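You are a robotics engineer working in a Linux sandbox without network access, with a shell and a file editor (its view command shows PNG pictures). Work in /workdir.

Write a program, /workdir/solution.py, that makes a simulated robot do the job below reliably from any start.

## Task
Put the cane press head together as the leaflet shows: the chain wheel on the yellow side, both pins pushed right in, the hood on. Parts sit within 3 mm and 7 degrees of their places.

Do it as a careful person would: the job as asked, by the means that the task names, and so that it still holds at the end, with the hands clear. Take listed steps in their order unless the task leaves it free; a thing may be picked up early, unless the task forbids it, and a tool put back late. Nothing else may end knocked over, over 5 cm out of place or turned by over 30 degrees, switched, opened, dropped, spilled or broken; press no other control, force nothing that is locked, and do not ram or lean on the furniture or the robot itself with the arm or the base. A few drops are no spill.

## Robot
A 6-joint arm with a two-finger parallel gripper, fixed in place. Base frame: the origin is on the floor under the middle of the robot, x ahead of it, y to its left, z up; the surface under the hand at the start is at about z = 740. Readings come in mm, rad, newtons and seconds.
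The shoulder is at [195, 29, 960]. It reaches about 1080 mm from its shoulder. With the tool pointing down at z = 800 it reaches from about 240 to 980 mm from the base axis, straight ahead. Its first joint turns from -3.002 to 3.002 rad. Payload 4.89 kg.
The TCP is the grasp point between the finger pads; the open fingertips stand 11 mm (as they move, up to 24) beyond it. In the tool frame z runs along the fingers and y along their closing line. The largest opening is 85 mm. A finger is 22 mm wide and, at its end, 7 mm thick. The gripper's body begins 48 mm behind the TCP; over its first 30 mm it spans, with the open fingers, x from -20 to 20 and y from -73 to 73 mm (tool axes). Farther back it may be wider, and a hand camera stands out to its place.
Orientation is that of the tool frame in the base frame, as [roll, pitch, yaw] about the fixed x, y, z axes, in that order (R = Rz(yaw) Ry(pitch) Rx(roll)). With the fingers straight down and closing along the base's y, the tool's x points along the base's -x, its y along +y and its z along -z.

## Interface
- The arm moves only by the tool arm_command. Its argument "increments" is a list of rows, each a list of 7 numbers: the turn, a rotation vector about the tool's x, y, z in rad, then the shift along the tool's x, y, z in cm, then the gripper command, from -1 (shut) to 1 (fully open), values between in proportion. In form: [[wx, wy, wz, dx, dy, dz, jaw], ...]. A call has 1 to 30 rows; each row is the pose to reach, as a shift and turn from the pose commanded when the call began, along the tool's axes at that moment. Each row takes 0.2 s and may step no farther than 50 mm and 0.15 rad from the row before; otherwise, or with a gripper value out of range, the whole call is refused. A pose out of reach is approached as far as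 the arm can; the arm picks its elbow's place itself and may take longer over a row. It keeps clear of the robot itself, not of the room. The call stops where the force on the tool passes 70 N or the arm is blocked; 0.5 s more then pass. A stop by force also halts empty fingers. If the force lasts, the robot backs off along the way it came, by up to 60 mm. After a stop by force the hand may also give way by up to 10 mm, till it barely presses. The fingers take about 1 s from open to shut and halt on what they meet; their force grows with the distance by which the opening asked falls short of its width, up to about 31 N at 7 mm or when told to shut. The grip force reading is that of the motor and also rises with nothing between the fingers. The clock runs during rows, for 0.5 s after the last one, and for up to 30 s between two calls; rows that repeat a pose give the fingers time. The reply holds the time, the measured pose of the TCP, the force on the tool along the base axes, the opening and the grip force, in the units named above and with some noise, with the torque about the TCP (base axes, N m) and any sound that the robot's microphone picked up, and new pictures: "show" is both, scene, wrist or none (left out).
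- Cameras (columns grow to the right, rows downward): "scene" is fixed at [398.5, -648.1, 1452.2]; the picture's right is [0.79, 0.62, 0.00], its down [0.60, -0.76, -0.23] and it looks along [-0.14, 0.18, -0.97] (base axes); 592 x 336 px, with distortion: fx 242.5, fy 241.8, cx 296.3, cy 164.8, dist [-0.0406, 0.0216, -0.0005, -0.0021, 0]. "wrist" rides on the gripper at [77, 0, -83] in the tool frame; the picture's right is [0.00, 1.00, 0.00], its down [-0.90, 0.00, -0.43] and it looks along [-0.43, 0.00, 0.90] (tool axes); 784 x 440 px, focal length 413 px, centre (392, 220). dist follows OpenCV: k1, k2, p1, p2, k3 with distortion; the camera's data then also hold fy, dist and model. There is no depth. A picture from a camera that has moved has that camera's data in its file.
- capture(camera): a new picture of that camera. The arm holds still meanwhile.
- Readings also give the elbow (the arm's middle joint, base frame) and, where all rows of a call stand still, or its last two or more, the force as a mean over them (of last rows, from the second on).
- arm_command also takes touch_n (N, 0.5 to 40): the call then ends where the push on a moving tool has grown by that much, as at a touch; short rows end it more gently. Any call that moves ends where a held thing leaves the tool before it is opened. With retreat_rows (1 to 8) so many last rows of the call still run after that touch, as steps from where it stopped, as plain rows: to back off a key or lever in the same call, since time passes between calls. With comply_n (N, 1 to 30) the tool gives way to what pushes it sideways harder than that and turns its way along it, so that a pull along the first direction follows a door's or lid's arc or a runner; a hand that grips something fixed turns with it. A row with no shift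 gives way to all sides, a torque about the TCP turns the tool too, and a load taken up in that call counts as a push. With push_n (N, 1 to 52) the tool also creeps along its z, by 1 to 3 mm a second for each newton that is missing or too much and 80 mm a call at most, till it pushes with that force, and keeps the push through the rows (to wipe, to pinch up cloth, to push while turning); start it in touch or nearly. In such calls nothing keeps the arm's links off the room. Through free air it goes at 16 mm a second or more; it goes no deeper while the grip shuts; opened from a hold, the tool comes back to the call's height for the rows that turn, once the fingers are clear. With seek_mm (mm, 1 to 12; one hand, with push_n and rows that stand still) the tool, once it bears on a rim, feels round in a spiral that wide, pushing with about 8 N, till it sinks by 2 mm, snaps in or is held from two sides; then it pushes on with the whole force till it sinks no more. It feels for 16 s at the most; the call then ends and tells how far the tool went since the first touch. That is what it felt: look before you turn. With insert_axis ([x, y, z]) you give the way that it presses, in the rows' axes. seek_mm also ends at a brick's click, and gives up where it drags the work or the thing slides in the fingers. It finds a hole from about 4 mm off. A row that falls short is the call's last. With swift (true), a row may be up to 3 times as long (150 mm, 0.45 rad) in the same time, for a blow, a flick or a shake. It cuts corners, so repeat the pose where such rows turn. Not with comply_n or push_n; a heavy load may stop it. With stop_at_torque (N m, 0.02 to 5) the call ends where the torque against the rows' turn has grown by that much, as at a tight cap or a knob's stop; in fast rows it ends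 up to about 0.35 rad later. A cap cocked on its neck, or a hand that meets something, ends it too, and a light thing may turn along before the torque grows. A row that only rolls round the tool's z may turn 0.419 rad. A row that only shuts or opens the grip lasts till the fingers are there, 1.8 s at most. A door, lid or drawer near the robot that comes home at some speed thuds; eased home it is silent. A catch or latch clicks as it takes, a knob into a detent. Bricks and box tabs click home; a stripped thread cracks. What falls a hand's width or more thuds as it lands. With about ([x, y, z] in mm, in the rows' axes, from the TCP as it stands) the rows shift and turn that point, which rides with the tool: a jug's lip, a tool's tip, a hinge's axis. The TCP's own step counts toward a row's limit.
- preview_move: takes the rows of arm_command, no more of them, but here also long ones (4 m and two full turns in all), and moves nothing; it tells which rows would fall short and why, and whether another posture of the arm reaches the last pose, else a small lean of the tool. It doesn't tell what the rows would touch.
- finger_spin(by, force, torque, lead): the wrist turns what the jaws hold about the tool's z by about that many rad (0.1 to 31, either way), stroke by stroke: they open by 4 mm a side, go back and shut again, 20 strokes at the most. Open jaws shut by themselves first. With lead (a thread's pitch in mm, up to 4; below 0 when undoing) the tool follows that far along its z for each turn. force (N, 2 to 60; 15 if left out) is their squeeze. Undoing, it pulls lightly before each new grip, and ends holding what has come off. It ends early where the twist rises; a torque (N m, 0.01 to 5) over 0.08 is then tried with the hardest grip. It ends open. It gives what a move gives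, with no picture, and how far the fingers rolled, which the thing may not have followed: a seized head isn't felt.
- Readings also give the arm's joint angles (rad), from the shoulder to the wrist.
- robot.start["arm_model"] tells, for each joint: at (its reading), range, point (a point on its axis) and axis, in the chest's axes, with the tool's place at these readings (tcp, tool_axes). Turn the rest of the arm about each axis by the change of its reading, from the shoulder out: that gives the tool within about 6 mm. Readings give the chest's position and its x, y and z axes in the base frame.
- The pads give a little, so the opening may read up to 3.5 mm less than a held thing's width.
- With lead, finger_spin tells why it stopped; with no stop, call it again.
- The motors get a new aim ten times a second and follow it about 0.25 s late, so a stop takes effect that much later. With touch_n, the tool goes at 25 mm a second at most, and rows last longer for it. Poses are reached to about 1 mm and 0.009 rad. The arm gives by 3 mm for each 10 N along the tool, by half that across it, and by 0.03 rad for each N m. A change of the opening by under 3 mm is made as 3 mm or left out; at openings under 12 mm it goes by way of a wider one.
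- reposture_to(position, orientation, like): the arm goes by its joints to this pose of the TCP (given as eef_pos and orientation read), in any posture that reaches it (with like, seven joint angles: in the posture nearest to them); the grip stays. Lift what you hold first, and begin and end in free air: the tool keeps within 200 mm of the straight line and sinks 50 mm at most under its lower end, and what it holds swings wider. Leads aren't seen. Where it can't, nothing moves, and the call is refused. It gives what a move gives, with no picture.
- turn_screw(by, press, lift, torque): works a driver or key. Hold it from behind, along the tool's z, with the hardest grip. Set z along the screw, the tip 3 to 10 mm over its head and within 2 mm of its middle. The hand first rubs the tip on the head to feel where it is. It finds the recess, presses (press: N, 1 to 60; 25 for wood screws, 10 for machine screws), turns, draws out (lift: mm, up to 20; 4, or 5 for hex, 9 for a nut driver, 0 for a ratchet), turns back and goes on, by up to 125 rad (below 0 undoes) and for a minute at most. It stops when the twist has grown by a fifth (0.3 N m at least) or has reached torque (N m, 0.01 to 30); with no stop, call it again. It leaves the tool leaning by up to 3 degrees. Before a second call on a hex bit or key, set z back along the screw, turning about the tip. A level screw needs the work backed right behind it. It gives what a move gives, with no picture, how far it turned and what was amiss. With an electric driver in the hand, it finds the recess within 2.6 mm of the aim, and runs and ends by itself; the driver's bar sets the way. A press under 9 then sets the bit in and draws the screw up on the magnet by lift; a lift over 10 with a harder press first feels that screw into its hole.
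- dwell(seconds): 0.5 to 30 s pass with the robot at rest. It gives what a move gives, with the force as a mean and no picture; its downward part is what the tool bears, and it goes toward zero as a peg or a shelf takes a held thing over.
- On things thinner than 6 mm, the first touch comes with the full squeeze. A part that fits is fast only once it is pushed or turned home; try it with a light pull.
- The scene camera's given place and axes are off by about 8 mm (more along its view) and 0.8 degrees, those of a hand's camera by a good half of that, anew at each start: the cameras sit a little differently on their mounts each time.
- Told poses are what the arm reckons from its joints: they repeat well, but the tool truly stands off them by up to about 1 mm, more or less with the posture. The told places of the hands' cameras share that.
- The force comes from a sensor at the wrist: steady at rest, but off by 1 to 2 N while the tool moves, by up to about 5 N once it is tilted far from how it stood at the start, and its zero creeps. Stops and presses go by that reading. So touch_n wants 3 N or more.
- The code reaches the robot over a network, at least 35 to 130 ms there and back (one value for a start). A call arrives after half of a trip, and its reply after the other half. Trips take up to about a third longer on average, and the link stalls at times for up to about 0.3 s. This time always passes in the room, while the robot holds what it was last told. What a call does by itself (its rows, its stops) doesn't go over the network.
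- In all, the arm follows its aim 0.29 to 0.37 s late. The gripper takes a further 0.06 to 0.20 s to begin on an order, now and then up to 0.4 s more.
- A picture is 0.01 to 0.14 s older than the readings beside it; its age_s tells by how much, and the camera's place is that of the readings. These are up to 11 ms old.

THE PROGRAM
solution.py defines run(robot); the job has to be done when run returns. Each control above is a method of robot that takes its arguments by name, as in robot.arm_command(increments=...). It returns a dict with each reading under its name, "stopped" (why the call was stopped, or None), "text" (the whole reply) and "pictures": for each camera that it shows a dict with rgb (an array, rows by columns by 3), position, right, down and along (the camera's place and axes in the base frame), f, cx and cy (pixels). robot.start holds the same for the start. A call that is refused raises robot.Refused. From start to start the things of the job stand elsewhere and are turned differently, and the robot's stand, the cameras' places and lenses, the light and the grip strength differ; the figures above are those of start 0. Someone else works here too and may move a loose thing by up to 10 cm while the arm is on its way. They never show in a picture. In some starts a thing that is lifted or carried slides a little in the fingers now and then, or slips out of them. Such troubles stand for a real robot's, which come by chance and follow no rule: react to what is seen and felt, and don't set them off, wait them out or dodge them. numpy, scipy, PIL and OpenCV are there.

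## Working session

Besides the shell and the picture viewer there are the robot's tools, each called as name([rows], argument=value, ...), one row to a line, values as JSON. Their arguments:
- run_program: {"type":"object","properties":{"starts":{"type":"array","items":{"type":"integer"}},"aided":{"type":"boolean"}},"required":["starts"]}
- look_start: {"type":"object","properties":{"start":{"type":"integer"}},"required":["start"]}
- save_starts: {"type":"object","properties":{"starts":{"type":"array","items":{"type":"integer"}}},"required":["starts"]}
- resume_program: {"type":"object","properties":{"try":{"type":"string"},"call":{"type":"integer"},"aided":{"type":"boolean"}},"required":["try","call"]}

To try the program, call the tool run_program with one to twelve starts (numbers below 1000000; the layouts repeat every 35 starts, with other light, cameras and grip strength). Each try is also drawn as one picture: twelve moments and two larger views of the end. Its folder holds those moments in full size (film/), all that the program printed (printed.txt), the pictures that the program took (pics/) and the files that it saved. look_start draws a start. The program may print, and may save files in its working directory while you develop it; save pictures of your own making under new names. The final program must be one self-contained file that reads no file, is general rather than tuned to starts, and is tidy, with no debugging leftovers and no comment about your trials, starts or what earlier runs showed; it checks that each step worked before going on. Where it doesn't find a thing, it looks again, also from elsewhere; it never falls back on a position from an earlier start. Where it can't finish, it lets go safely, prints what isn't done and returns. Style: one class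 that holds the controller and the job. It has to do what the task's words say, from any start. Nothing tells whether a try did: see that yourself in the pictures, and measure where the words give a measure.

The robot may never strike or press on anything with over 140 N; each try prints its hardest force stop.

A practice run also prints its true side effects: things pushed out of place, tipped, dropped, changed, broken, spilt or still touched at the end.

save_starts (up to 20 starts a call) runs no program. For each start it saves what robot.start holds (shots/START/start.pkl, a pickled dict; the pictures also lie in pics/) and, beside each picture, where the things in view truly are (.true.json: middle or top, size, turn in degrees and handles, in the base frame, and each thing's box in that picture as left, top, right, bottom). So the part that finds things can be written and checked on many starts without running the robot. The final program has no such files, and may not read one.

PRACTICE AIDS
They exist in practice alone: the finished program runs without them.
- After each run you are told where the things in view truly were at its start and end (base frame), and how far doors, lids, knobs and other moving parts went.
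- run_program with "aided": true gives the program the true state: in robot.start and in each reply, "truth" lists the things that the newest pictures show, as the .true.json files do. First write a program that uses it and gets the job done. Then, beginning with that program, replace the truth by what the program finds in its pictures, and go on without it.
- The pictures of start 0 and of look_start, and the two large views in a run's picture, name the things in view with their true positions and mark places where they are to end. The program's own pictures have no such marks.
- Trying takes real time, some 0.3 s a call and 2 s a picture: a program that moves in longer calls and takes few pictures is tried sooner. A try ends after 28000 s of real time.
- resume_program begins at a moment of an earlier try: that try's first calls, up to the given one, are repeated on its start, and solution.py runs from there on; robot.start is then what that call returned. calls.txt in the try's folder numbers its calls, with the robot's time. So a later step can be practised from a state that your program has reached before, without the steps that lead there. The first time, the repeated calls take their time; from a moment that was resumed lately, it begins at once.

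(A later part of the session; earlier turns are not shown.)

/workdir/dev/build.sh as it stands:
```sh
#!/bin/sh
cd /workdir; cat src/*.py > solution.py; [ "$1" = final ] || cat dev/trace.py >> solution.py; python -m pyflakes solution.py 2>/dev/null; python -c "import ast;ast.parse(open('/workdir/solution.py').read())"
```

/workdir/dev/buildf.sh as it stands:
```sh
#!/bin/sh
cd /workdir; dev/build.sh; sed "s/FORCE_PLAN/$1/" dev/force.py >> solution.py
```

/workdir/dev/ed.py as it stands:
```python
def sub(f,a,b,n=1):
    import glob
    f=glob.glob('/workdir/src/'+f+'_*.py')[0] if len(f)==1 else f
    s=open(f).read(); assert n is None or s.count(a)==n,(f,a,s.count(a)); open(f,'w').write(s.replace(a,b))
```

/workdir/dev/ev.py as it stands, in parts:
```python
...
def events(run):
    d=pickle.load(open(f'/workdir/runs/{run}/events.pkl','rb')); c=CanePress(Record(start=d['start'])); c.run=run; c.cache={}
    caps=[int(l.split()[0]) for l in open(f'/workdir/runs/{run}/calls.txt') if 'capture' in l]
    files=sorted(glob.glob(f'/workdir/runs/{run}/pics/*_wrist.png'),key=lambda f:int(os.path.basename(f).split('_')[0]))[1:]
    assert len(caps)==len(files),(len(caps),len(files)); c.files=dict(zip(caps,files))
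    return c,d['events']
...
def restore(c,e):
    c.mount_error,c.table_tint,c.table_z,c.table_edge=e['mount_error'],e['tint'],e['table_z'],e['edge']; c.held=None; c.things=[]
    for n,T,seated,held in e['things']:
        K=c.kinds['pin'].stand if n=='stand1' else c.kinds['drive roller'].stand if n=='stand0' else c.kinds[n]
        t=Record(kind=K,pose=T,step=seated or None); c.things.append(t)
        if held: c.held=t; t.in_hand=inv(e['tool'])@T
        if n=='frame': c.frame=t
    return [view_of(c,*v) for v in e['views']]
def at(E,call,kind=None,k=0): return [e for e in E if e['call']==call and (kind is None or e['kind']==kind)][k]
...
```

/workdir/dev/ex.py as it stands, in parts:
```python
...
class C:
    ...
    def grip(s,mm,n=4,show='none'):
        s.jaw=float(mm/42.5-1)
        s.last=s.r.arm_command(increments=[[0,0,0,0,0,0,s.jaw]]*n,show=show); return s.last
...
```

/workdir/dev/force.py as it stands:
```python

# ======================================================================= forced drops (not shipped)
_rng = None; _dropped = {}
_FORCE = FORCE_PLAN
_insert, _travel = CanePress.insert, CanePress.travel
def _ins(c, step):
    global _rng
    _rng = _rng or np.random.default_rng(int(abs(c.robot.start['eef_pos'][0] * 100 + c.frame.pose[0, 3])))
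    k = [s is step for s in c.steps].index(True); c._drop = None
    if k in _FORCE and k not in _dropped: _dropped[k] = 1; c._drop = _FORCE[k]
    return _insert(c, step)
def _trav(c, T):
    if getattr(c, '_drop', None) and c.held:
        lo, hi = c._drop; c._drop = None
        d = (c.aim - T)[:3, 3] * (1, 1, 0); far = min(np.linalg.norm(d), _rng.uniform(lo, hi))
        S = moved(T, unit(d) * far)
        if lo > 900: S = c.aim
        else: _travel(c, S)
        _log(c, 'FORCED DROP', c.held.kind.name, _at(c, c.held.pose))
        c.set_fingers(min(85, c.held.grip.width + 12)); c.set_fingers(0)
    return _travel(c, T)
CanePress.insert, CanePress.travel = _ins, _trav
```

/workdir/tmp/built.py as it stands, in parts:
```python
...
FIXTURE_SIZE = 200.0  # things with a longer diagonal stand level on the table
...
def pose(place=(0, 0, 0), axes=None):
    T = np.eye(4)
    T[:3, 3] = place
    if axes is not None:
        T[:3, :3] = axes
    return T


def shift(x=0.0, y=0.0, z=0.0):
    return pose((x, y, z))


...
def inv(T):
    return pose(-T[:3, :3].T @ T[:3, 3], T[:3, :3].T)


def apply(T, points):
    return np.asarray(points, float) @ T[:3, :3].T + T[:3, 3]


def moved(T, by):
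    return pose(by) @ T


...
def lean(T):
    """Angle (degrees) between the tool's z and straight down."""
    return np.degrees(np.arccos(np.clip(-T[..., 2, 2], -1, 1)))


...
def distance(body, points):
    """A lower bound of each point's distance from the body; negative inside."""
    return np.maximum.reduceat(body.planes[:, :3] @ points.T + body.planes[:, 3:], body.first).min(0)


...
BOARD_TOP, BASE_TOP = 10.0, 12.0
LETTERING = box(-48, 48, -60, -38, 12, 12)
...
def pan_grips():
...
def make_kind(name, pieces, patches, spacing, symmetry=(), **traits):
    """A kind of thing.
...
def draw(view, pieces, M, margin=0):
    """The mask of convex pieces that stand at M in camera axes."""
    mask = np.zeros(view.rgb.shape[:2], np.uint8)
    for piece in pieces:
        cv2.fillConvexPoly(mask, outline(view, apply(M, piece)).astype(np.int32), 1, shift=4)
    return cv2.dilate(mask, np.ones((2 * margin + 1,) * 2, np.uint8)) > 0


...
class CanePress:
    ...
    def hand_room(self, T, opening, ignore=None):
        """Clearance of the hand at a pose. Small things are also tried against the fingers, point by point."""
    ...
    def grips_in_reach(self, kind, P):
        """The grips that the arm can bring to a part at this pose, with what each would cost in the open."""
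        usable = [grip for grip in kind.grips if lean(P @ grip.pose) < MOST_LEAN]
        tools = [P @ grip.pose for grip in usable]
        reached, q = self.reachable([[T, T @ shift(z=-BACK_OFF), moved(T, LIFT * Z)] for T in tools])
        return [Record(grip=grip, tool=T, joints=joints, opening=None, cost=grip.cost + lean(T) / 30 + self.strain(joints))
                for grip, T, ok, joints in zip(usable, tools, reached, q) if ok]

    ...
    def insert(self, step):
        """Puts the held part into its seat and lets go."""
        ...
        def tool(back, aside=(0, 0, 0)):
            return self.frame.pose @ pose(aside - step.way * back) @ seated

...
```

run_program(starts=[1,6,8,9], aided=true)

```text
start 1: the program ran to its end; ended at 1175 s after 563 calls; force stops 0; side effects: none; picture: runs/017_start1/film.png
truly, at the start (base frame, mm): cane press frame middle [770.0, -213.0, 823.0], turned -93.0 degrees; bronze bearing middle [690.0, 67.0, 761.0], turned 92.0 degrees; bronze bearing middle [594.0, -60.0, 761.0], turned -83.0 degrees; nylon bearing middle [876.0, -74.0, 761.0], turned 36.0 degrees; nylon bearing middle [949.0, 158.0, 761.0], turned -57.0 degrees; cap bearing middle [710.0, 162.0, 768.0], turned -97.0 degrees; cap bearing middle [840.0, 182.0, 768.0], turned -153.0 degrees; juice pan middle [601.0, 132.0, 760.0], turned -159.0 degrees; locking pin middle [670.0, 23.0, 769.0], turned -84.0 degrees; locking pin middle [676.0, -36.0, 769.0], turned -84.0 degrees; drive roller middle [761.0, -493.0, 778.0], turned 0.0 degrees; plain roller middle [849.0, -490.0, 778.0], turned 0.0 degrees; roller hood middle [619.0, -378.0, 766.0], turned 73.0 degrees; cane bearing board middle [732.0, 64.0, 755.0], turned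 -84.0 degrees
truly, at the end (base frame, mm): cane press frame middle [770.0, -213.0, 823.0], turned -93.0 degrees; bronze bearing middle [790.0, -215.0, 774.0], turned 87.0 degrees; bronze bearing middle [767.0, -272.0, 789.0], turned -94.0 degrees; nylon bearing middle [876.0, -74.0, 761.0], turned 36.0 degrees; nylon bearing middle [949.0, 158.0, 761.0], turned -57.0 degrees; cap bearing middle [710.0, 162.0, 768.0], turned -97.0 degrees; cap bearing middle [840.0, 182.0, 768.0], turned -153.0 degrees; juice pan middle [771.0, -212.0, 763.0], turned -93.0 degrees; locking pin middle [670.0, 23.0, 769.0], turned -84.0 degrees; locking pin middle [676.0, -36.0, 769.0], turned -84.0 degrees; drive roller middle [761.0, -493.0, 778.0], turned 0.0 degrees; plain roller middle [849.0, -490.0, 778.0], turned 0.0 degrees; roller hood middle [619.0, -378.0, 766.0], turned 73.0 degrees; cane press head leaflet middle [1042.0, -199.0, 873.0], turned -95.0 degrees; cane roller board middle [750.0, -490.0, 759.0], turned -90.0 degrees; cane bearing board middle [732.0, 64.0, 755.0], turned -84.0 degrees
Setback: the bronze bearing slipped out of the fingers.
Setback: no bronze bearing is to be had.
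Setback: no bronze bearing is to be had.
Setback: no bronze bearing is to be had.
Setback: no bronze bearing is to be had.
Setback: no bronze bearing is to be had.
Setback: no bronze bearing is to be had.
Setback: no bronze bearing is to be had.
Setback: no bronze bearing is to be had.
Setback: no bronze bearing is to be had.
Setback: no bronze bearing is to be had.
Setback: no bronze bearing is to be had.
Setback: no bronze bearing is to be had.
Setback: no bronze bearing is to be had.
Setback: no bronze bearing is to be had.
Setback: no bronze bearing is to be had.
Setback: no bronze bearing is to be had.
Setback: no bronze bearing is to be had.
Setback: no bronze bearing is to be had.
Setback: no bronze bearing is to be had.
Not done: bronze bearing, drive roller, nylon bearing, nylon bearing, plain roller, cap bearing, cap bearing, pin, pin, hood.
cpu 356 calls 563

start 6: the program ran to its end; ended at 1324 s after 651 calls; force stops 0; side effects: none; picture: runs/017_start6/film.png
truly, at the start (base frame, mm): cane press frame middle [448.0, -760.0, 823.0], turned -145.0 degrees; bronze bearing middle [707.0, -650.0, 758.0], turned -121.0 degrees; bronze bearing middle [670.0, -383.0, 751.0], turned 68.0 degrees; nylon bearing middle [373.0, -509.0, 761.0], turned -32.0 degrees; nylon bearing middle [432.0, -590.0, 761.0], turned -118.0 degrees; cap bearing middle [775.0, -601.0, 758.0], turned 81.0 degrees; cap bearing middle [803.0, -493.0, 758.0], turned 169.0 degrees; juice pan middle [534.0, -391.0, 760.0], turned 122.0 degrees; locking pin middle [531.0, -509.0, 769.0], turned -135.0 degrees; locking pin middle [488.0, -551.0, 769.0], turned -135.0 degrees; drive roller middle [200.0, -909.0, 778.0], turned -47.0 degrees; plain roller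 middle [262.0, -972.0, 778.0], turned -47.0 degrees; roller hood middle [156.0, -814.0, 769.0], turned 44.0 degrees
truly, at the end (base frame, mm): cane press frame middle [448.0, -760.0, 823.0], turned -145.0 degrees; bronze bearing middle [453.0, -766.0, 774.0], turned -103.0 degrees; bronze bearing middle [398.0, -795.0, 789.0], turned 34.0 degrees; nylon bearing middle [373.0, -509.0, 761.0], turned -32.0 degrees; nylon bearing middle [432.0, -590.0, 761.0], turned -118.0 degrees; cap bearing middle [775.0, -601.0, 758.0], turned 81.0 degrees; cap bearing middle [803.0, -493.0, 758.0], turned 169.0 degrees; juice pan middle [449.0, -760.0, 763.0], turned -144.0 degrees; locking pin middle [531.0, -509.0, 769.0], turned -135.0 degrees; locking pin middle [488.0, -551.0, 769.0], turned -135.0 degrees; drive roller middle [200.0, -909.0, 778.0], turned -47.0 degrees; plain roller middle [262.0, -972.0, 778.0], turned -47.0 degrees; roller hood middle [156.0, -814.0, 769.0], turned 44.0 degrees; cane press head leaflet middle [645.0, -932.0, 873.0], turned -127.0 degrees; cane bearing board middle [601.0, -530.0, 755.0], turned -135.0 degrees; cane roller board middle [194.0, -899.0, 759.0], turned -137.0 degrees
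Setback: the bronze bearing slipped out of the fingers.
Setback: no bronze bearing is to be had.
Setback: the bronze bearing isn't where it was.
Setback: the bronze bearing isn't where it was.
Setback: no bronze bearing is to be had.
Setback: the bronze bearing isn't where it was.
Setback: no bronze bearing is to be had.
Setback: the bronze bearing isn't where it was.
Setback: the bronze bearing isn't where it was.
Setback: no bronze bearing is to be had.
Setback: no bronze bearing is to be had.
Setback: the bronze bearing isn't where it was.
Setback: the bronze bearing isn't where it was.
Setback: no bronze bearing is to be had.
Setback: the bronze bearing isn't where it was.
Setback: no bronze bearing is to be had.
Setback: the bronze bearing isn't where it was.
Setback: the bronze bearing isn't where it was.
Setback: the bronze bearing isn't where it was.
Setback: the bronze bearing isn't where it was.
Not done: bronze bearing, drive roller, nylon bearing, nylon bearing, plain roller, cap bearing, cap bearing, pin, pin, hood.
cpu 378 calls 651

start 8: the program ran to its end; ended at 1473 s after 736 calls; force stops 0; side effects: mia top0 on the floor; picture: runs/017_start8/film.png
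truly, at the start (base frame, mm): cane press frame middle [414.0, -508.0, 823.0], turned -125.0 degrees; bronze bearing middle [257.0, -426.0, 751.0], turned -128.0 degrees; bronze bearing middle [332.0, -356.0, 751.0], turned -167.0 degrees; nylon bearing middle [535.0, -579.0, 761.0], turned 150.0 degrees; nylon bearing middle [608.0, -481.0, 771.0], turned -92.0 degrees; cap bearing middle [448.0, -225.0, 758.0], turned -4.0 degrees; cap bearing middle [822.0, -320.0, 758.0], turned 156.0 degrees; juice pan middle [690.0, -332.0, 760.0], turned -155.0 degrees; locking pin middle [531.0, -296.0, 769.0], turned -135.0 degrees; locking pin middle [488.0, -339.0, 769.0], turned -135.0 degrees; drive roller middle [210.0, -725.0, 778.0], turned -45.0 degrees; plain roller middle [274.0, -786.0, 778.0], turned -45.0 degrees; roller hood middle [92.0, -672.0, 769.0], turned -170.0 degrees; cane bearing board middle [601.0, -318.0, 755.0], turned -135.0 degrees
truly, at the end (base frame, mm): cane press frame middle [414.0, -508.0, 823.0], turned -125.0 degrees; nylon bearing middle [450.0, -459.0, 821.0], turned -125.0 degrees; cap bearing middle [379.0, -557.0, 860.0], turned 54.0 degrees; juice pan middle [415.0, -508.0, 763.0], turned -126.0 degrees; plain roller middle [415.0, -508.0, 841.0], turned 144.0 degrees; roller hood middle [92.0, -672.0, 769.0], turned -170.0 degrees; cane press head leaflet middle [609.0, -734.0, 873.0], turned -141.0 degrees; cane bearing board middle [601.0, -318.0, 755.0], turned -135.0 degrees; cane roller board middle [204.0, -715.0, 759.0], turned -135.0 degrees
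Setback: the bronze bearing has been moved.
Setback: the bronze bearing slipped out of the fingers.
Setback: the nylon bearing slipped out of the fingers.
Setback: the cap bearing slipped out of the fingers.
Setback: no cap bearing is to be had.
Setback: no cap bearing is to be had.
Setback: no cap bearing is to be had.
Setback: no cap bearing is to be had.
Setback: no cap bearing is to be had.
Setback: no cap bearing is to be had.
Setback: no cap bearing is to be had.
Setback: no cap bearing is to be had.
Setback: no cap bearing is to be had.
Setback: no cap bearing is to be had.
Setback: no cap bearing is to be had.
Setback: no cap bearing is to be had.
Setback: no cap bearing is to be had.
Setback: no cap bearing is to be had.
Setback: no cap bearing is to be had.
Setback: no cap bearing is to be had.
Not done: cap bearing, pin, pin, hood.
cpu 263 calls 736

start 9: the program ran to its end; ended at 1044 s after 501 calls; force stops 0; side effects: none; picture: runs/017_start9/film.png
truly, at the start (base frame, mm): cane press frame middle [643.0, -389.0, 823.0], turned -135.0 degrees; bronze bearing middle [512.0, -283.0, 751.0], turned 149.0 degrees; bronze bearing middle [602.0, -294.0, 751.0], turned -85.0 degrees; nylon bearing middle [721.0, -461.0, 761.0], turned 163.0 degrees; nylon bearing middle [932.0, -283.0, 753.0], turned -82.0 degrees; cap bearing middle [658.0, -117.0, 768.0], turned -48.0 degrees; cap bearing middle [856.0, -312.0, 768.0], turned -171.0 degrees; juice pan middle [906.0, -37.0, 756.0], turned -35.0 degrees; locking pin middle [739.0, -135.0, 769.0], turned -130.0 degrees; locking pin middle [701.0, -182.0, 769.0], turned -130.0 degrees; drive roller middle [415.0, -594.0, 778.0], turned -45.0 degrees; plain roller middle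 [480.0, -654.0, 778.0], turned -45.0 degrees; roller hood middle [317.0, -493.0, 769.0], turned -115.0 degrees; cane roller board middle [409.0, -584.0, 759.0], turned -135.0 degrees
truly, at the end (base frame, mm): cane press frame middle [644.0, -389.0, 823.0], turned -135.0 degrees; bronze bearing middle [601.0, -431.0, 789.0], turned 45.0 degrees; nylon bearing middle [601.0, -431.0, 821.0], turned 45.0 degrees; nylon bearing middle [686.0, -347.0, 821.0], turned 44.0 degrees; cap bearing middle [601.0, -431.0, 860.0], turned -135.0 degrees; juice pan middle [644.0, -389.0, 763.0], turned 45.0 degrees; locking pin middle [682.0, -343.0, 882.0], turned -135.0 degrees; locking pin middle [598.0, -428.0, 882.0], turned -135.0 degrees; drive roller middle [642.0, -391.0, 799.0], turned -45.0 degrees; plain roller middle [643.0, -389.0, 841.0], turned 135.0 degrees; roller hood middle [644.0, -388.0, 917.0], turned -135.0 degrees; cane press head leaflet middle [851.0, -589.0, 873.0], turned -136.0 degrees; cane roller board middle [409.0, -584.0, 759.0], turned -135.0 degrees
Setback: the bronze bearing slipped out of the fingers.
Setback: the nylon bearing slipped out of the fingers.
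Setback: the cap bearing slipped out of the fingers.
The press head is assembled.
cpu 119 calls 501
```

```bash
cd /workdir; export OMP_NUM_THREADS=1 OPENBLAS_NUM_THREADS=1; for s in 1 6 8 9; do grep -h "FORCED\|locate bronze\|locate nylon\|locate cap" runs/017_start$s/trace.txt | grep -A3 FORCED | cut -c1-150; echo; done; grep -n "locate bronze" runs/017_start6/trace.txt | head -5;  grep -n "locate bronze" runs/017_start1/trace.txt | head -5
```

```text
72 163s    FORCED DROP bronze bearing [-1 -17 197] up[0.00 -0.00 1.00]
98 202s   locate nylon bearing 0.68 [-144 99 21] up[-0.00 -0.00 1.00] | 0.64 [-380 159 21] up[-0.00 0.01 -1.00]
98 202s   locate cap bearing 0.59 [-398 49 28] up[0.00 -0.00 1.00] | 0.54 [-372 -80 28] up[0.01 -0.00 1.00]
98 202s   locate bronze bearing 0.64 [-144 -184 21] up[-0.01 -0.00 1.00]

72 161s    FORCED DROP bronze bearing [27 -18 195] up[-0.00 0.00 1.00]
98 198s   locate nylon bearing 0.65 [-85 -148 21] up[-0.00 -0.01 -1.00] | 0.61 [-84 -248 21] up[0.00 0.00 1.00]
98 198s   locate cap bearing 0.65 [-445 -13 17] up[-0.01 -0.00 1.00] | 0.60 [-359 59 18] up[-0.00 -0.00 1.00]
98 198s   locate bronze bearing 0.62 [-399 -181 11] up[0.01 -0.01 1.00]

88 188s    FORCED DROP bronze bearing [42 -21 196] up[0.00 0.00 1.00]
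114 225s   locate nylon bearing 0.71 [-12 140 21] up[-0.00 0.00 1.00] | 0.63 [-135 143 31] up[0.00 0.00 -1.00]
114 225s   locate cap bearing 0.62 [-390 224 18] up[-0.01 -0.00 1.00] | 0.55 [-249 -136 18] up[0.01 0.01 1.00]
114 225s   locate bronze bearing 0.62 [76 -120 10] up[0.00 0.01 1.00] | 0.54 [-135 -162 12] up[-1.00 0.01 -0.00]
199 432s    FORCED DROP nylon bearing [31 56 205] up[0.00 -0.00 1.00]
225 471s   locate nylon bearing 0.78 [21 177 17] up[-0.00 -1.00 -0.00] | 0.55 [-135 143 31] up[-0.01 0.00 1.00]
225 471s   locate cap bearing 0.63 [-250 -136 18] up[0.01 -0.00 1.00] | 0.59 [-390 223 19] up[-0.01 0.00 1.00]
325 711s    FORCED DROP cap bearing [3 -25 202] up[-0.00 -0.00 1.00]
351 751s   locate cap bearing 0.62 [-390 225 16] up[-0.01 -0.00 1.00]
399 849s   locate cap bearing 
423 899s   locate cap bearing 

58 124s    FORCED DROP bronze bearing [52 -7 196] up[-0.01 0.00 1.00]
84 160s   locate nylon bearing 0.75 [28 176 21] up[0.01 -0.01 1.00] | 0.64 [-279 129 13] up[-1.00 -0.01 0.01]
84 160s   locate cap bearing 0.63 [-202 -182 28] up[-0.00 -0.00 1.00] | 0.60 [-205 96 28] up[0.01 0.00 1.00]
84 160s   locate bronze bearing 0.63 [18 -168 11] up[0.01 -0.00 1.00] | 0.54 [13 101 12] up[-1.00 -0.00 0.01]
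184 392s    FORCED DROP nylon bearing [50 61 207] up[0.00 0.00 -1.00]
210 426s   locate nylon bearing 0.77 [46 137 17] up[-0.00 1.00 -0.00] | 0.66 [-279 129 12] up[-1.00 0.00 -0.00]
210 426s   locate cap bearing 0.62 [-202 -183 28] up[0.01 -0.00 1.00] | 0.57 [-205 96 28] up[0.00 -0.00 1.00]
338 713s    FORCED DROP cap bearing [46 -9 203] up[-0.01 0.00 1.00]
364 748s   locate cap bearing 0.72 [-149 128 16] up[-0.00 1.00 0.00] | 0.61 [-205 96 28] up[0.00 -0.00 1.00]

27:26 40s   locate bronze bearing 0.67 [-276 59 17] up[0.11 0.40 0.91] | 0.58 [-399 -181 11] up[0.02 -0.01 1.00]
100:98 198s   locate bronze bearing 0.62 [-399 -181 11] up[0.01 -0.01 1.00]
180:146 298s   locate bronze bearing 0.36 [-1 8 33] up[-0.01 1.00 0.01]
204:178 360s   locate bronze bearing 0.44 [-1 8 33] up[0.00 1.00 0.00]
228:210 422s   locate bronze bearing 
27:26 41s   locate bronze bearing 0.67 [-275 -95 21] up[-0.00 -0.00 1.00] | 0.63 [-144 -184 21] up[-0.00 -0.01 1.00]
101:98 202s   locate bronze bearing 0.64 [-144 -184 21] up[-0.01 -0.00 1.00]
181:146 301s   locate bronze bearing 
201:170 352s   locate bronze bearing 
221:194 399s   locate bronze bearing 
```

```bash
cd /workdir; export OMP_NUM_THREADS=1 OPENBLAS_NUM_THREADS=1; python dev/why.py 017_start6 146 "bronze bearing" -1 8; cp tmp/o.png tmp/o1.png; python dev/why.py 017_start1 146 "bronze bearing" 0 20; cp tmp/o.png tmp/o2.png; python -c "
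import cv2,numpy as np
cv2.imwrite('tmp/o.png',np.hstack([cv2.imread(f'tmp/o{i}.png')[:,:840] for i in (1,2)])[:,:1900])"; sed -n 181,186p runs/017_start6/trace.txt | cut -c1-170; sed -n 205,212p runs/017_start6/trace.txt | cut -c1-170
```

```text
[[2.0, 49.0], [65.0, -0.0]]
None
[[2.0, 51.0], [57.0, -2.0]]
(np.float64(0.47), np.float64(0.42), array([ 1., 24., 31.]), array([0.01, 0.98, 0.21]), True)
146 298s  do bronze bearing cpu 63
146 298s   inspect 
150 320s    identify None
152 324s    identify None
154 326s    identify None
154 326s    RAISE the bronze bearing isn't where it was
178 360s  do bronze bearing cpu 80
178 360s   inspect 
182 381s    identify None
184 385s    identify None
186 388s    identify None
186 388s    RAISE the bronze bearing isn't where it was
186 388s  back_off 
186 388s  survey cpu 80
```

View /workdir/tmp/o.png

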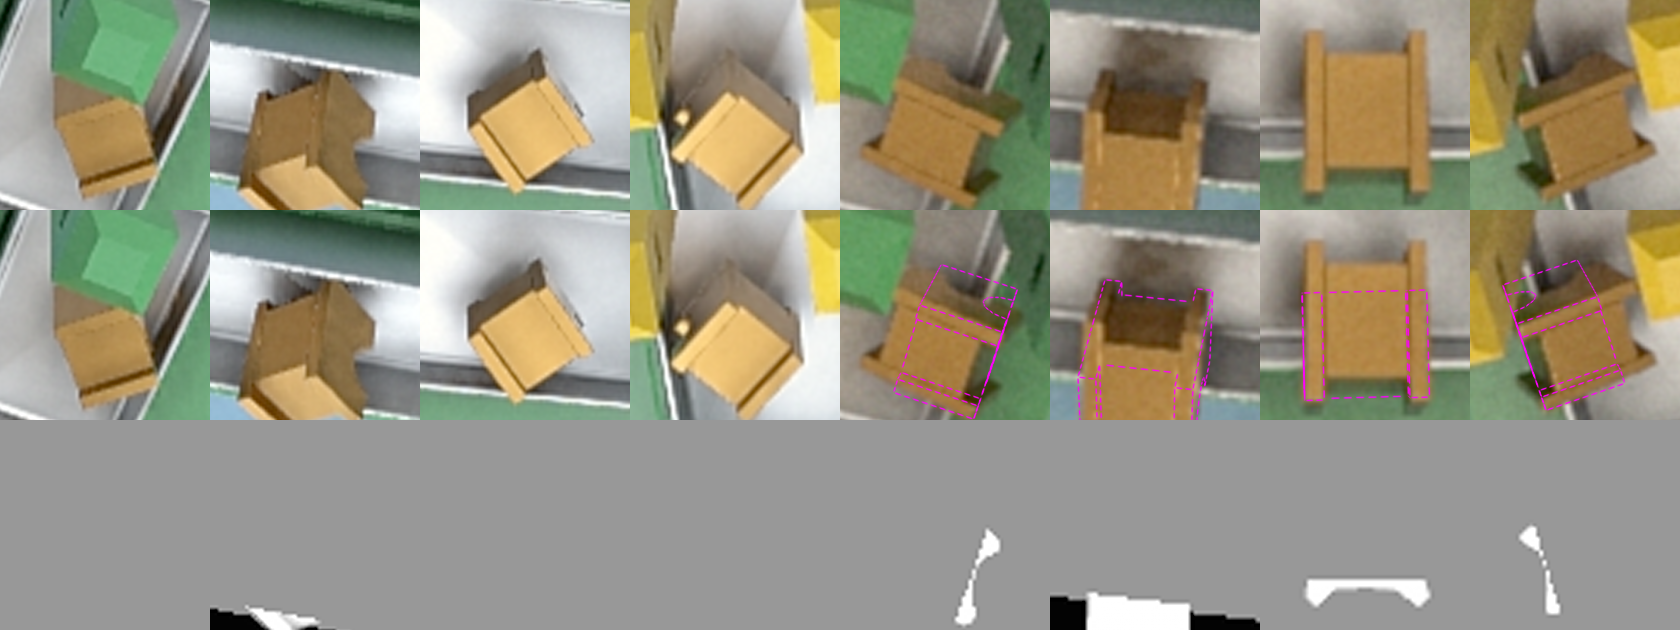

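```bash
cd /workdir; export OMP_NUM_THREADS=1 OPENBLAS_NUM_THREADS=1; PYTHONPATH=dev python - <<'E'
from ed import sub
sub('e','''            if thing is self.frame and colour in ("pale", "dark", "red", "bronze"):
                alike = [piece for paint, piece in thing.kind.patches if paint == "yellow"] if colour == "bronze" else [LETTERING]
                covered &= (image < 0.25) | draw(view, alike, to_camera @ thing.pose, 2)
''','''            if colour in thing.kind.foil:
                covered &= (image < 0.25) | draw(view, thing.kind.foil[colour], to_camera @ thing.pose, 2)
''')
sub('e','''        """The height of what lies under a place: the frame's base, a board or the table."""
        low = np.r_[place[:2], self.table_z + BOARD_TOP / 2][None]
        return self.table_z + max((thing.kind.deck for thing in self.things
                                   if thing.kind.deck and distance(thing.kind.body, apply(inv(thing.pose), low))[0] < 0), default=0)
''','''        """The height of what lies under a place: the seated pan, the frame's base, a board or the table."""
        heights = [self.table_z]
        for thing in self.things:
            if thing.kind.deck and (thing.step or thing.kind.size > FIXTURE_SIZE):
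                if (np.abs(apply(inv(thing.pose), place)[:2]) < thing.kind.body.high[:2]).all():
                    heights.append(thing.pose[2, 3] + thing.kind.deck)
        return max(heights)
''')
sub('b','''slide: how far it may run down its guides when let go; deck: the height of its top, if parts may lie on it;
    snug: how near its seat it should come to lie.''','''slide: how far it may run down its guides when let go; deck: the height at which parts may lie on it;
    foil: the colours that stand out against it, each with the pieces of it where they don't; snug: how near its
    seat it should come to lie.''')
sub('b','deck=0, snug=2.3)','deck=0, foil={}, snug=2.3)')
sub('b','''    kinds = [make_kind("frame", frame, paint, 5, deck=BASE_TOP, offsets=''','''    foil = dict(pale=[LETTERING], dark=[LETTERING], red=[], bronze=[post for colour, post in paint if colour == "yellow"])
    kinds = [make_kind("frame", frame, paint, 5, deck=BASE_TOP, foil=foil, offsets=''')
sub('b','grips=pan_grips(), snug=1.6)','grips=pan_grips(),\n                       deck=-7, foil=dict(bronze=[]), snug=1.6)')
E
python dev/why.py 017_start6 146 "bronze bearing" -1 8; cp tmp/o.png tmp/o1.png; python dev/why.py 017_start1 146 "bronze bearing" 0 20; cp tmp/o.png tmp/o2.png; python -c "
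import cv2,numpy as np
cv2.imwrite('tmp/o.png',np.hstack([cv2.imread(f'tmp/o{i}.png')[:,:840] for i in (1,2)])[:,:1900])"
```

```text
[[2.0, 15.0], [65.0, -0.0]]
(np.float64(0.69), np.float64(0.65), array([-1.,  8., 33.]), array([-0.,  1., -0.]), False)
[[-0.0, 23.0], [53.0, -2.0]]
(np.float64(0.65), np.float64(0.59), array([ 1., 20., 34.]), array([ 0.  , -0.42, -0.91]), True)
```

View /workdir/tmp/o.png

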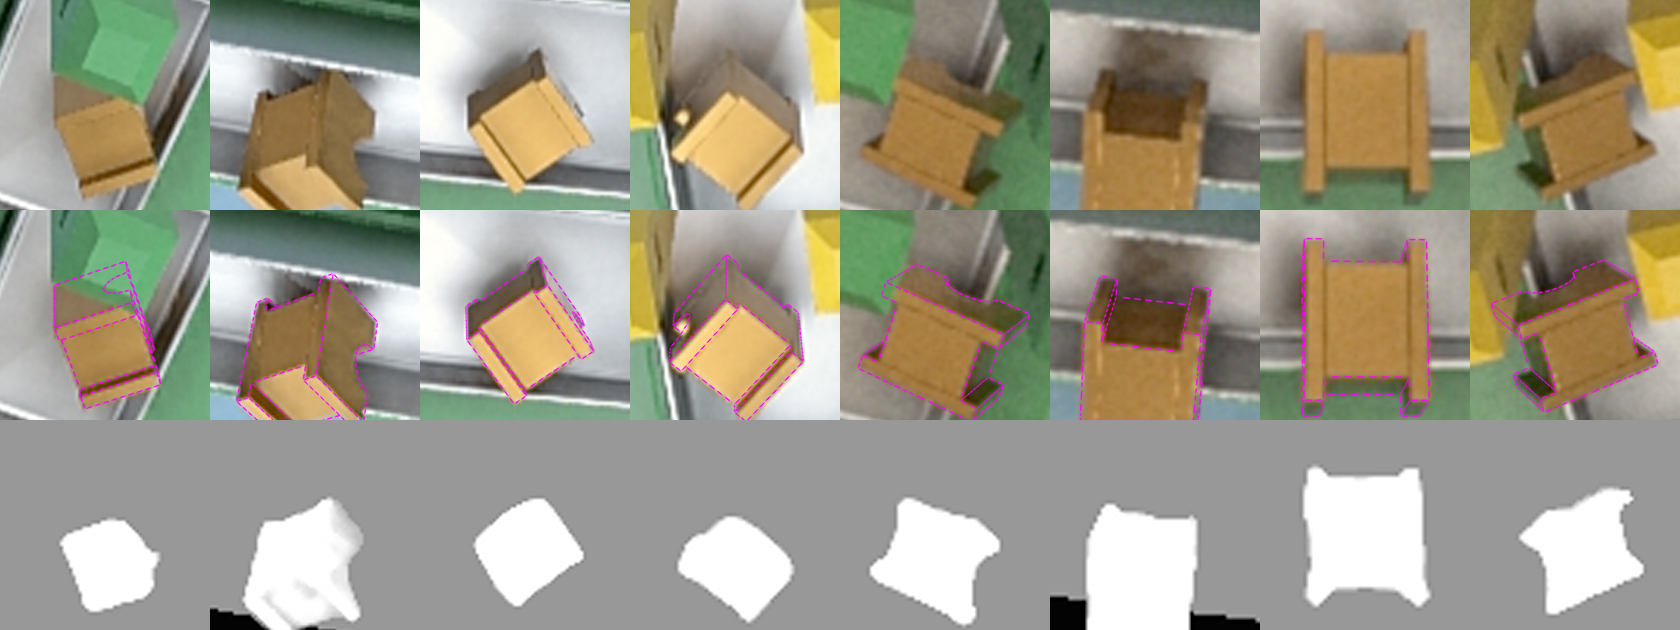

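```bash
cd /workdir; PYTHONPATH=dev python - <<'E'
from ed import sub
sub('e','core)).min() < 0 for other','core)).min() < -1.1 for other')
E
dev/buildf.sh "{1: (10, 70), 3: (999, 999), 6: (150, 250), 9: (999, 999), 10: (80, 200), 11: (20, 120)}"
```

```text
(no output)
```

run_program(starts=[1,6,35,37], aided=true)

```text
start 1: the program ran to its end; ended at 1416 s after 643 calls; force stops 0; side effects: none; picture: runs/018_start1/film.png
truly, at the start (base frame, mm): cane press frame middle [770.0, -213.0, 823.0], turned -93.0 degrees; bronze bearing middle [690.0, 67.0, 761.0], turned 92.0 degrees; bronze bearing middle [594.0, -60.0, 761.0], turned -83.0 degrees; nylon bearing middle [876.0, -74.0, 761.0], turned 36.0 degrees; nylon bearing middle [949.0, 158.0, 761.0], turned -57.0 degrees; cap bearing middle [710.0, 162.0, 768.0], turned -97.0 degrees; cap bearing middle [840.0, 182.0, 768.0], turned -153.0 degrees; juice pan middle [601.0, 132.0, 760.0], turned -159.0 degrees; locking pin middle [670.0, 23.0, 769.0], turned -84.0 degrees; locking pin middle [676.0, -36.0, 769.0], turned -84.0 degrees; drive roller middle [761.0, -493.0, 778.0], turned 0.0 degrees; plain roller middle [849.0, -490.0, 778.0], turned 0.0 degrees; roller hood middle [619.0, -378.0, 766.0], turned 73.0 degrees; cane bearing board middle [732.0, 64.0, 755.0], turned -84.0 degrees
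truly, at the end (base frame, mm): cane press frame middle [770.0, -213.0, 823.0], turned -93.0 degrees; bronze bearing middle [775.0, -219.0, 770.0], turned -33.0 degrees; bronze bearing middle [767.0, -273.0, 789.0], turned -93.0 degrees; nylon bearing middle [876.0, -74.0, 761.0], turned 36.0 degrees; nylon bearing middle [949.0, 158.0, 761.0], turned -57.0 degrees; cap bearing middle [710.0, 162.0, 768.0], turned -97.0 degrees; cap bearing middle [840.0, 182.0, 768.0], turned -153.0 degrees; juice pan middle [769.0, -212.0, 763.0], turned -93.0 degrees; locking pin middle [670.0, 23.0, 769.0], turned -84.0 degrees; locking pin middle [676.0, -36.0, 769.0], turned -84.0 degrees; drive roller middle [761.0, -493.0, 778.0], turned 0.0 degrees; plain roller middle [849.0, -490.0, 778.0], turned 0.0 degrees; roller hood middle [619.0, -378.0, 766.0], turned 73.0 degrees; cane press head leaflet middle [1042.0, -199.0, 873.0], turned -95.0 degrees; cane roller board middle [750.0, -490.0, 759.0], turned -90.0 degrees
Setback: the bronze bearing slipped out of the fingers.
Setback: no bronze bearing is to be had.
Setback: no bronze bearing is to be had.
Setback: no bronze bearing is to be had.
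Setback: no bronze bearing is to be had.
Setback: no bronze bearing is to be had.
Setback: no bronze bearing is to be had.
Setback: no bronze bearing is to be had.
Setback: no bronze bearing is to be had.
Setback: no bronze bearing is to be had.
Setback: no bronze bearing is to be had.
Setback: no bronze bearing is to be had.
Setback: no bronze bearing is to be had.
Setback: no bronze bearing is to be had.
Setback: no bronze bearing is to be had.
Setback: no bronze bearing is to be had.
Setback: no bronze bearing is to be had.
Setback: no bronze bearing is to be had.
Setback: no bronze bearing is to be had.
Setback: no bronze bearing is to be had.
Not done: bronze bearing, drive roller, nylon bearing, nylon bearing, plain roller, cap bearing, cap bearing, pin, pin, hood.
cpu 397 calls 643

start 6: the program ran to its end; ended at 1422 s after 630 calls; force stops 0; side effects: none; picture: runs/018_start6/film.png
truly, at the start (base frame, mm): cane press frame middle [448.0, -760.0, 823.0], turned -145.0 degrees; bronze bearing middle [707.0, -650.0, 758.0], turned -121.0 degrees; bronze bearing middle [670.0, -383.0, 751.0], turned 68.0 degrees; nylon bearing middle [373.0, -509.0, 761.0], turned -32.0 degrees; nylon bearing middle [432.0, -590.0, 761.0], turned -118.0 degrees; cap bearing middle [775.0, -601.0, 758.0], turned 81.0 degrees; cap bearing middle [803.0, -493.0, 758.0], turned 169.0 degrees; juice pan middle [534.0, -391.0, 760.0], turned 122.0 degrees; locking pin middle [531.0, -509.0, 769.0], turned -135.0 degrees; locking pin middle [488.0, -551.0, 769.0], turned -135.0 degrees; drive roller middle [200.0, -909.0, 778.0], turned -47.0 degrees; plain roller middle [262.0, -972.0, 778.0], turned -47.0 degrees; roller hood middle [156.0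, -814.0, 769.0], turned 44.0 degrees
truly, at the end (base frame, mm): cane press frame middle [448.0, -760.0, 823.0], turned -145.0 degrees; bronze bearing middle [471.0, -754.0, 774.0], turned -13.0 degrees; bronze bearing middle [399.0, -795.0, 789.0], turned 36.0 degrees; nylon bearing middle [373.0, -509.0, 761.0], turned -32.0 degrees; nylon bearing middle [432.0, -590.0, 761.0], turned -118.0 degrees; cap bearing middle [775.0, -601.0, 758.0], turned 81.0 degrees; cap bearing middle [803.0, -493.0, 758.0], turned 169.0 degrees; juice pan middle [451.0, -759.0, 763.0], turned -145.0 degrees; locking pin middle [531.0, -509.0, 769.0], turned -135.0 degrees; locking pin middle [488.0, -551.0, 769.0], turned -135.0 degrees; drive roller middle [200.0, -909.0, 778.0], turned -47.0 degrees; plain roller middle [262.0, -972.0, 778.0], turned -47.0 degrees; roller hood middle [156.0, -814.0, 769.0], turned 44.0 degrees; cane press head leaflet middle [645.0, -932.0, 873.0], turned -127.0 degrees; cane roller board middle [194.0, -899.0, 759.0], turned -137.0 degrees; cane bearing board middle [601.0, -530.0, 755.0], turned -135.0 degrees
Setback: the bronze bearing slipped out of the fingers.
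Setback: no bronze bearing is to be had.
Setback: no bronze bearing is to be had.
Setback: no bronze bearing is to be had.
Setback: no bronze bearing is to be had.
Setback: no bronze bearing is to be had.
Setback: no bronze bearing is to be had.
Setback: no bronze bearing is to be had.
Setback: no bronze bearing is to be had.
Setback: no bronze bearing is to be had.
Setback: no bronze bearing is to be had.
Setback: no bronze bearing is to be had.
Setback: no bronze bearing is to be had.
Setback: no bronze bearing is to be had.
Setback: no bronze bearing is to be had.
Setback: no bronze bearing is to be had.
Setback: no bronze bearing is to be had.
Setback: no bronze bearing is to be had.
Setback: no bronze bearing is to be had.
Setback: no bronze bearing is to be had.
Not done: bronze bearing, drive roller, nylon bearing, nylon bearing, plain roller, cap bearing, cap bearing, pin, pin, hood.
cpu 452 calls 630

start 35: the program ran to its end; ended at 1489 s after 623 calls; force stops 0; side effects: none; picture: runs/018_start35/film.png
truly, at the start (base frame, mm): cane press frame middle [388.0, -555.0, 823.0], turned -130.0 degrees; bronze bearing middle [217.0, -450.0, 751.0], turned -66.0 degrees; bronze bearing middle [499.0, -437.0, 761.0], turned -90.0 degrees; nylon bearing middle [583.0, -411.0, 771.0], turned 103.0 degrees; nylon bearing middle [305.0, -316.0, 761.0], turned -17.0 degrees; cap bearing middle [723.0, -261.0, 758.0], turned -161.0 degrees; cap bearing middle [643.0, -295.0, 768.0], turned 96.0 degrees; juice pan middle [511.0, -174.0, 760.0], turned -88.0 degrees; locking pin middle [460.0, -296.0, 769.0], turned -135.0 degrees; locking pin middle [418.0, -339.0, 769.0], turned -135.0 degrees; drive roller middle [142.0, -727.0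, 778.0], turned -42.0 degrees; plain roller middle [208.0, -785.0, 778.0], turned -42.0 degrees; roller hood middle [114.0, -582.0, 769.0], turned 31.0 degrees; cane bearing board middle [530.0, -318.0, 755.0], turned -135.0 degrees
truly, at the end (base frame, mm): cane press frame middle [388.0, -555.0, 823.0], turned -130.0 degrees; bronze bearing middle [349.0, -601.0, 789.0], turned -130.0 degrees; bronze bearing middle [389.0, -556.0, 768.0], turned -131.0 degrees; nylon bearing middle [583.0, -411.0, 771.0], turned 103.0 degrees; nylon bearing middle [305.0, -316.0, 761.0], turned -17.0 degrees; cap bearing middle [723.0, -261.0, 758.0], turned -161.0 degrees; cap bearing middle [643.0, -295.0, 768.0], turned 96.0 degrees; juice pan middle [388.0, -555.0, 763.0], turned 50.0 degrees; locking pin middle [460.0, -296.0, 769.0], turned -135.0 degrees; locking pin middle [418.0, -339.0, 769.0], turned -135.0 degrees; drive roller middle [142.0, -727.0, 778.0], turned -42.0 degrees; plain roller middle [208.0, -785.0, 778.0], turned -42.0 degrees; roller hood middle [114.0, -582.0, 769.0], turned 31.0 degrees; cane press head leaflet middle [537.0, -755.0, 873.0], turned -132.0 degrees; cane roller board middle [135.0, -718.0, 759.0], turned -132.0 degrees; cane bearing board middle [530.0, -318.0, 755.0], turned -135.0 degrees
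Setback: the bronze bearing has been moved.
Setback: the bronze bearing slipped out of the fingers.
Setback: no bronze bearing is to be had.
Setback: no bronze bearing is to be had.
Setback: no bronze bearing is to be had.
Setback: no bronze bearing is to be had.
Setback: no bronze bearing is to be had.
Setback: no bronze bearing is to be had.
Setback: no bronze bearing is to be had.
Setback: no bronze bearing is to be had.
Setback: no bronze bearing is to be had.
Setback: no bronze bearing is to be had.
Setback: no bronze bearing is to be had.
Setback: no bronze bearing is to be had.
Setback: no bronze bearing is to be had.
Setback: no bronze bearing is to be had.
Setback: no bronze bearing is to be had.
Setback: no bronze bearing is to be had.
Setback: no bronze bearing is to be had.
Setback: no bronze bearing is to be had.
Not done: bronze bearing, drive roller, nylon bearing, nylon bearing, plain roller, cap bearing, cap bearing, pin, pin, hood.
cpu 553 calls 623

start 37: the program ran to its end; ended at 1401 s after 623 calls; force stops 0; side effects: none; picture: runs/018_start37/film.png
truly, at the start (base frame, mm): cane press frame middle [714.0, -135.0, 823.0], turned -85.0 degrees; bronze bearing middle [891.0, 254.0, 751.0], turned 114.0 degrees; bronze bearing middle [773.0, 336.0, 757.0], turned -144.0 degrees; nylon bearing middle [820.0, 244.0, 771.0], turned 0.0 degrees; nylon bearing middle [777.0, 167.0, 771.0], turned 155.0 degrees; cap bearing middle [748.0, 82.0, 768.0], turned -19.0 degrees; cap bearing middle [625.0, 241.0, 768.0], turned 102.0 degrees; juice pan middle [552.0, 254.0, 760.0], turned 107.0 degrees; locking pin middle [613.0, 148.0, 769.0], turned -86.0 degrees; locking pin middle [617.0, 88.0, 769.0], turned -86.0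 degrees; drive roller middle [708.0, -399.0, 778.0], turned -1.0 degrees; plain roller middle [796.0, -397.0, 778.0], turned -1.0 degrees; roller hood middle [580.0, -461.0, 769.0], turned 110.0 degrees; cane bearing board middle [676.0, 187.0, 755.0], turned -86.0 degrees
truly, at the end (base frame, mm): cane press frame middle [714.0, -135.0, 823.0], turned -85.0 degrees; bronze bearing middle [719.0, -195.0, 789.0], turned 94.0 degrees; bronze bearing middle [722.0, -142.0, 768.0], turned -82.0 degrees; nylon bearing middle [820.0, 244.0, 771.0], turned 0.0 degrees; nylon bearing middle [777.0, 167.0, 771.0], turned 155.0 degrees; cap bearing middle [748.0, 82.0, 768.0], turned -19.0 degrees; cap bearing middle [625.0, 241.0, 768.0], turned 102.0 degrees; juice pan middle [715.0, -135.0, 763.0], turned 95.0 degrees; locking pin middle [613.0, 148.0, 769.0], turned -86.0 degrees; locking pin middle [617.0, 88.0, 769.0], turned -86.0 degrees; drive roller middle [708.0, -399.0, 778.0], turned -1.0 degrees; plain roller middle [796.0, -397.0, 778.0], turned -1.0 degrees; roller hood middle [580.0, -461.0, 769.0], turned 110.0 degrees; cane roller board middle [697.0, -396.0, 759.0], turned -91.0 degrees; cane press head leaflet middle [986.0, -151.0, 873.0], turned -89.0 degrees
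Setback: the bronze bearing slipped out of the fingers.
Setback: the bronze bearing has been moved.
Setback: no bronze bearing is to be had.
Setback: no bronze bearing is to be had.
Setback: no bronze bearing is to be had.
Setback: no bronze bearing is to be had.
Setback: no bronze bearing is to be had.
Setback: no bronze bearing is to be had.
Setback: no bronze bearing is to be had.
Setback: no bronze bearing is to be had.
Setback: no bronze bearing is to be had.
Setback: no bronze bearing is to be had.
Setback: no bronze bearing is to be had.
Setback: no bronze bearing is to be had.
Setback: no bronze bearing is to be had.
Setback: no bronze bearing is to be had.
Setback: no bronze bearing is to be had.
Setback: no bronze bearing is to be had.
Setback: no bronze bearing is to be had.
Setback: no bronze bearing is to be had.
Not done: bronze bearing, drive roller, nylon bearing, nylon bearing, plain roller, cap bearing, cap bearing, pin, pin, hood.
cpu 491 calls 623
```

```bash
cd /workdir; export OMP_NUM_THREADS=1 OPENBLAS_NUM_THREADS=1; for s in 1 6 35 37; do grep -B7 -m1 "RAISE no bronze" runs/018_start$s/trace.txt | cut -c1-170; echo; done
```

```text
134 307s    seat [-0.3 0.4 -0.5 -0.0 -0.7 0.5]
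134 307s  do bronze bearing cpu 56
134 307s   inspect 
138 319s    identify bronze bearing sup 0.64 len 703 match 0 merit 0.60 err[-1 1 -2] tilt90[5 6 29] up[-1.00 -0.01 0.00]
138 319s    shake 0.64 -> 0.64 [0.0 0.0 0.0 0.0 0.0 0.0]
138 319s   direct None
138 319s   rest None
138 319s   RAISE no bronze bearing is to be had

121 275s    seat [0.4 -0.2 -0.9 -0.1 -0.5 0.3]
121 275s  do bronze bearing cpu 60
121 275s   inspect 
125 286s    identify bronze bearing sup 0.66 len 841 match 0 merit 0.64 err[2 -1 -0] tilt90[-22 8 34] up[0.00 1.00 -0.01]
125 286s    shake 0.66 -> 0.66 [0.0 0.0 0.0 0.0 0.0 0.0]
125 286s   direct None
125 286s   rest None
125 286s   RAISE no bronze bearing is to be had

138 319s    seat [0.2 0.3 -0.3 -0.1 -0.3 0.1]
138 319s  do bronze bearing cpu 87
138 319s   inspect 
142 329s    identify bronze bearing sup 0.87 len 306 match 0 merit 0.62 err[-1 2 -3] tilt0[-1 3 24] up[-0.01 0.01 1.00]
142 329s    shake 0.87 -> 0.87 [0.0 0.0 0.0 0.0 0.0 0.0]
142 329s   direct None
142 329s   rest None
142 329s   RAISE no bronze bearing is to be had

142 315s    seat [-0.6 0.4 -0.5 -0.3 0.5 -0.4]
142 315s  do bronze bearing cpu 86
142 315s   inspect 
146 326s    identify bronze bearing sup 0.73 len 881 match 0 merit 0.73 err[0 -1 -0] tilt0[9 7 27] up[-0.02 -0.00 1.00]
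146 326s    shake 0.73 -> 0.73 [0.0 0.0 0.0 0.0 0.0 0.0]
146 326s   direct None
146 326s   rest None
146 326s   RAISE no bronze bearing is to be had
```

```bash
cd /workdir; export OMP_NUM_THREADS=1 OPENBLAS_NUM_THREADS=1; cat > tmp/p1.py <<'E'
import sys; sys.path.insert(0,'/workdir/dev')
from ev import *
np.set_printoptions(precision=1,suppress=True,linewidth=200)
for run,call in (('018_start1',138),('018_start6',125),('018_start35',142),('018_start37',146)):
    c,E=events(run); e=at(E,call,'bronze bearing'); restore(c,e); K=c.kinds['bronze bearing']
    t=[t for t in c.things if t.kind is K and not t.step][0]; t.pose=e['pose']
    picks=c.grips_in_reach(K,t.pose); rows=[]; allt=c.things
    for p in picks:
        r=[]
        for sub in ([c.frame],[x for x in allt if x.kind.name=='pan']):
            c.things=sub; r+=[c.hand_room(p.tool,p.grip.width,t),c.hand_room(p.tool,p.grip.width+9,t),min(c.hand_room(moved(p.tool,Z*u),p.grip.width,t) for u in (15,30)),min(c.hand_room(p.tool@shift(z=-b),p.grip.width+9,t) for b in (15,30,45))]
        c.things=allt; rows.append(r+[lean(p.tool),p.grip.width,p.grip.cost,np.degrees(np.arctan2(*(inv(c.frame.pose)@p.tool)[1::-1,1]))])
    rows=np.array(rows); print(run,len(picks),np.round((inv(c.frame.pose)@t.pose)[:3,:3],2).tolist()); print(rows[np.argsort(-rows[:,:8].min(1))[:4]]); print(rows[np.argsort(-rows[:,:4].min(1))[:2]])
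E
python tmp/p1.py
```

```text
018_start1 120 [[-0.0, 0.04, -1.0], [0.01, -1.0, -0.04], [-1.0, -0.01, 0.0]]
[[   2.    -0.4    2.     6.8    1.     0.9   11.2    0.9   60.5   22.     3.6    2.5]
 [   0.6   -0.5    0.6    6.8    1.     0.9   11.2    0.9   60.5   22.     3.6 -177.5]
 [  -0.4   -0.4   -0.4   -0.4   -0.6   -0.9    7.1    8.2    0.5   34.     1.   -87.5]
 [   2.6    2.6    2.6    3.7   -0.4   -1.     5.9    6.4    7.5   34.     1.    92.5]]
[[ 3.2  3.2  3.2  3.1 -3.2 -1.   9.7 10.4  7.5 34.   1.5 92.5]
 [ 2.6  2.6  2.6  3.7 -0.4 -1.   5.9  6.4  7.5 34.   1.  92.5]]
018_start6 86 [[0.66, -0.01, -0.75], [-0.75, -0.01, -0.66], [0.0, 1.0, -0.01]]
[[ -2.8  -2.7  -2.8  -1.4   0.9   1.7  12.   12.    6.8  25.6   1.5 -48.9]
 [ -3.2  -3.1  -3.2  -1.8  -0.7  -0.9  10.1  11.    6.8  25.6   1.  -48.9]
 [ -3.7  -3.   -3.7  -0.7   0.9   1.7  12.   12.    6.8  25.6   1.5 131.1]
 [ -2.8  -4.7  -2.8  -4.2   8.5   7.   12.   12.   22.3  22.    4.1  41.1]]
[[ -2.8  -2.7  -2.8  -1.4   0.9   1.7  12.   12.    6.8  25.6   1.5 -48.9]
 [ -3.2  -3.1  -3.2  -1.8  -0.7  -0.9  10.1  11.    6.8  25.6   1.  -48.9]]
018_start35 164 [[1.0, 0.03, 0.01], [-0.03, 1.0, -0.01], [-0.01, 0.01, 1.0]]
[[  2.4  -0.4   2.4   3.4   2.5   2.4   9.9   2.   45.7  25.6   2.6  -1.4]
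 [  1.4  -0.4   1.3   3.8  -0.1  -0.6   7.1  -0.4  44.3  25.6   1.3  -1.4]
 [  2.8  -0.    2.8   4.   -0.3  -0.6   7.3  -0.2  44.3  25.6   2.6  -1.4]
 [  2.9   0.2   3.    4.   -0.1  -0.6   7.1  -0.4  44.3  25.6   1.3 178.6]]
[[  3.8   3.3   5.9  10.7  -0.9  -0.6   6.6  -0.8  60.7  25.6   3.5 178.6]
 [  6.6   3.3   7.1  10.7  -0.9  -0.8   6.6  -0.6  60.7  25.6   3.5  -1.4]]
018_start37 164 [[-1.0, 0.05, -0.02], [-0.05, -1.0, -0.0], [-0.02, -0.0, 1.0]]
[[   2.     2.     2.     3.9   -0.2    0.1    8.1    9.3    8.5   34.     1.5   92.8]
 [   1.3    1.3    1.3    3.5   -0.1   -0.4    4.2    4.9    8.5   34.     1.    92.8]
 [   1.4   -1.2    1.4    8.9   -0.8   -0.9    6.4    1.8   44.9   25.6    2.6    2.8]
 [   2.2   -1.2    2.2    9.4   -0.7   -0.8    6.4    1.8   44.9   25.6    2.6 -177.2]]
[[ 2.   2.   2.   3.9 -0.2  0.1  8.1  9.3  8.5 34.   1.5 92.8]
 [ 1.3  1.3  1.3  3.5 -0.1 -0.4  4.2  4.9  8.5 34.   1.  92.8]]
```

```bash
cd /workdir; export OMP_NUM_THREADS=1 OPENBLAS_NUM_THREADS=1; (python dev/reloc.py '016_start[0-2]*' > tmp/a0.txt 2>&1 & python dev/reloc.py '016_start[3-4]*' > tmp/a1.txt 2>&1; wait); cat tmp/a0.txt tmp/a1.txt | grep -v 's $'; dev/build.sh; tail -3 solution.py | cut -c1-80
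```

```text
016_start0 26 18s board 0.36
016_start19 26 18s board 0.35 | drive  0.34
016_start27 26 14s board 0.39 | drive  0.36 | pin 0.37
016_start28 26 18s drive  0.39
016_start30 280 8s pin 0.38
016_start31 26 16s drive  0.39 | pin 0.37
016_start32 26 13s board 0.39
016_start33 26 15s board 0.40
016_start34 26 13s drive  0.39
016_start4 61 15s board 0.40
    try: _run(_Robot(robot))
    finally:
        print('cpu %d calls %d' % (_tm.process_time(), _S.calls)); _pk.dump(dict
```

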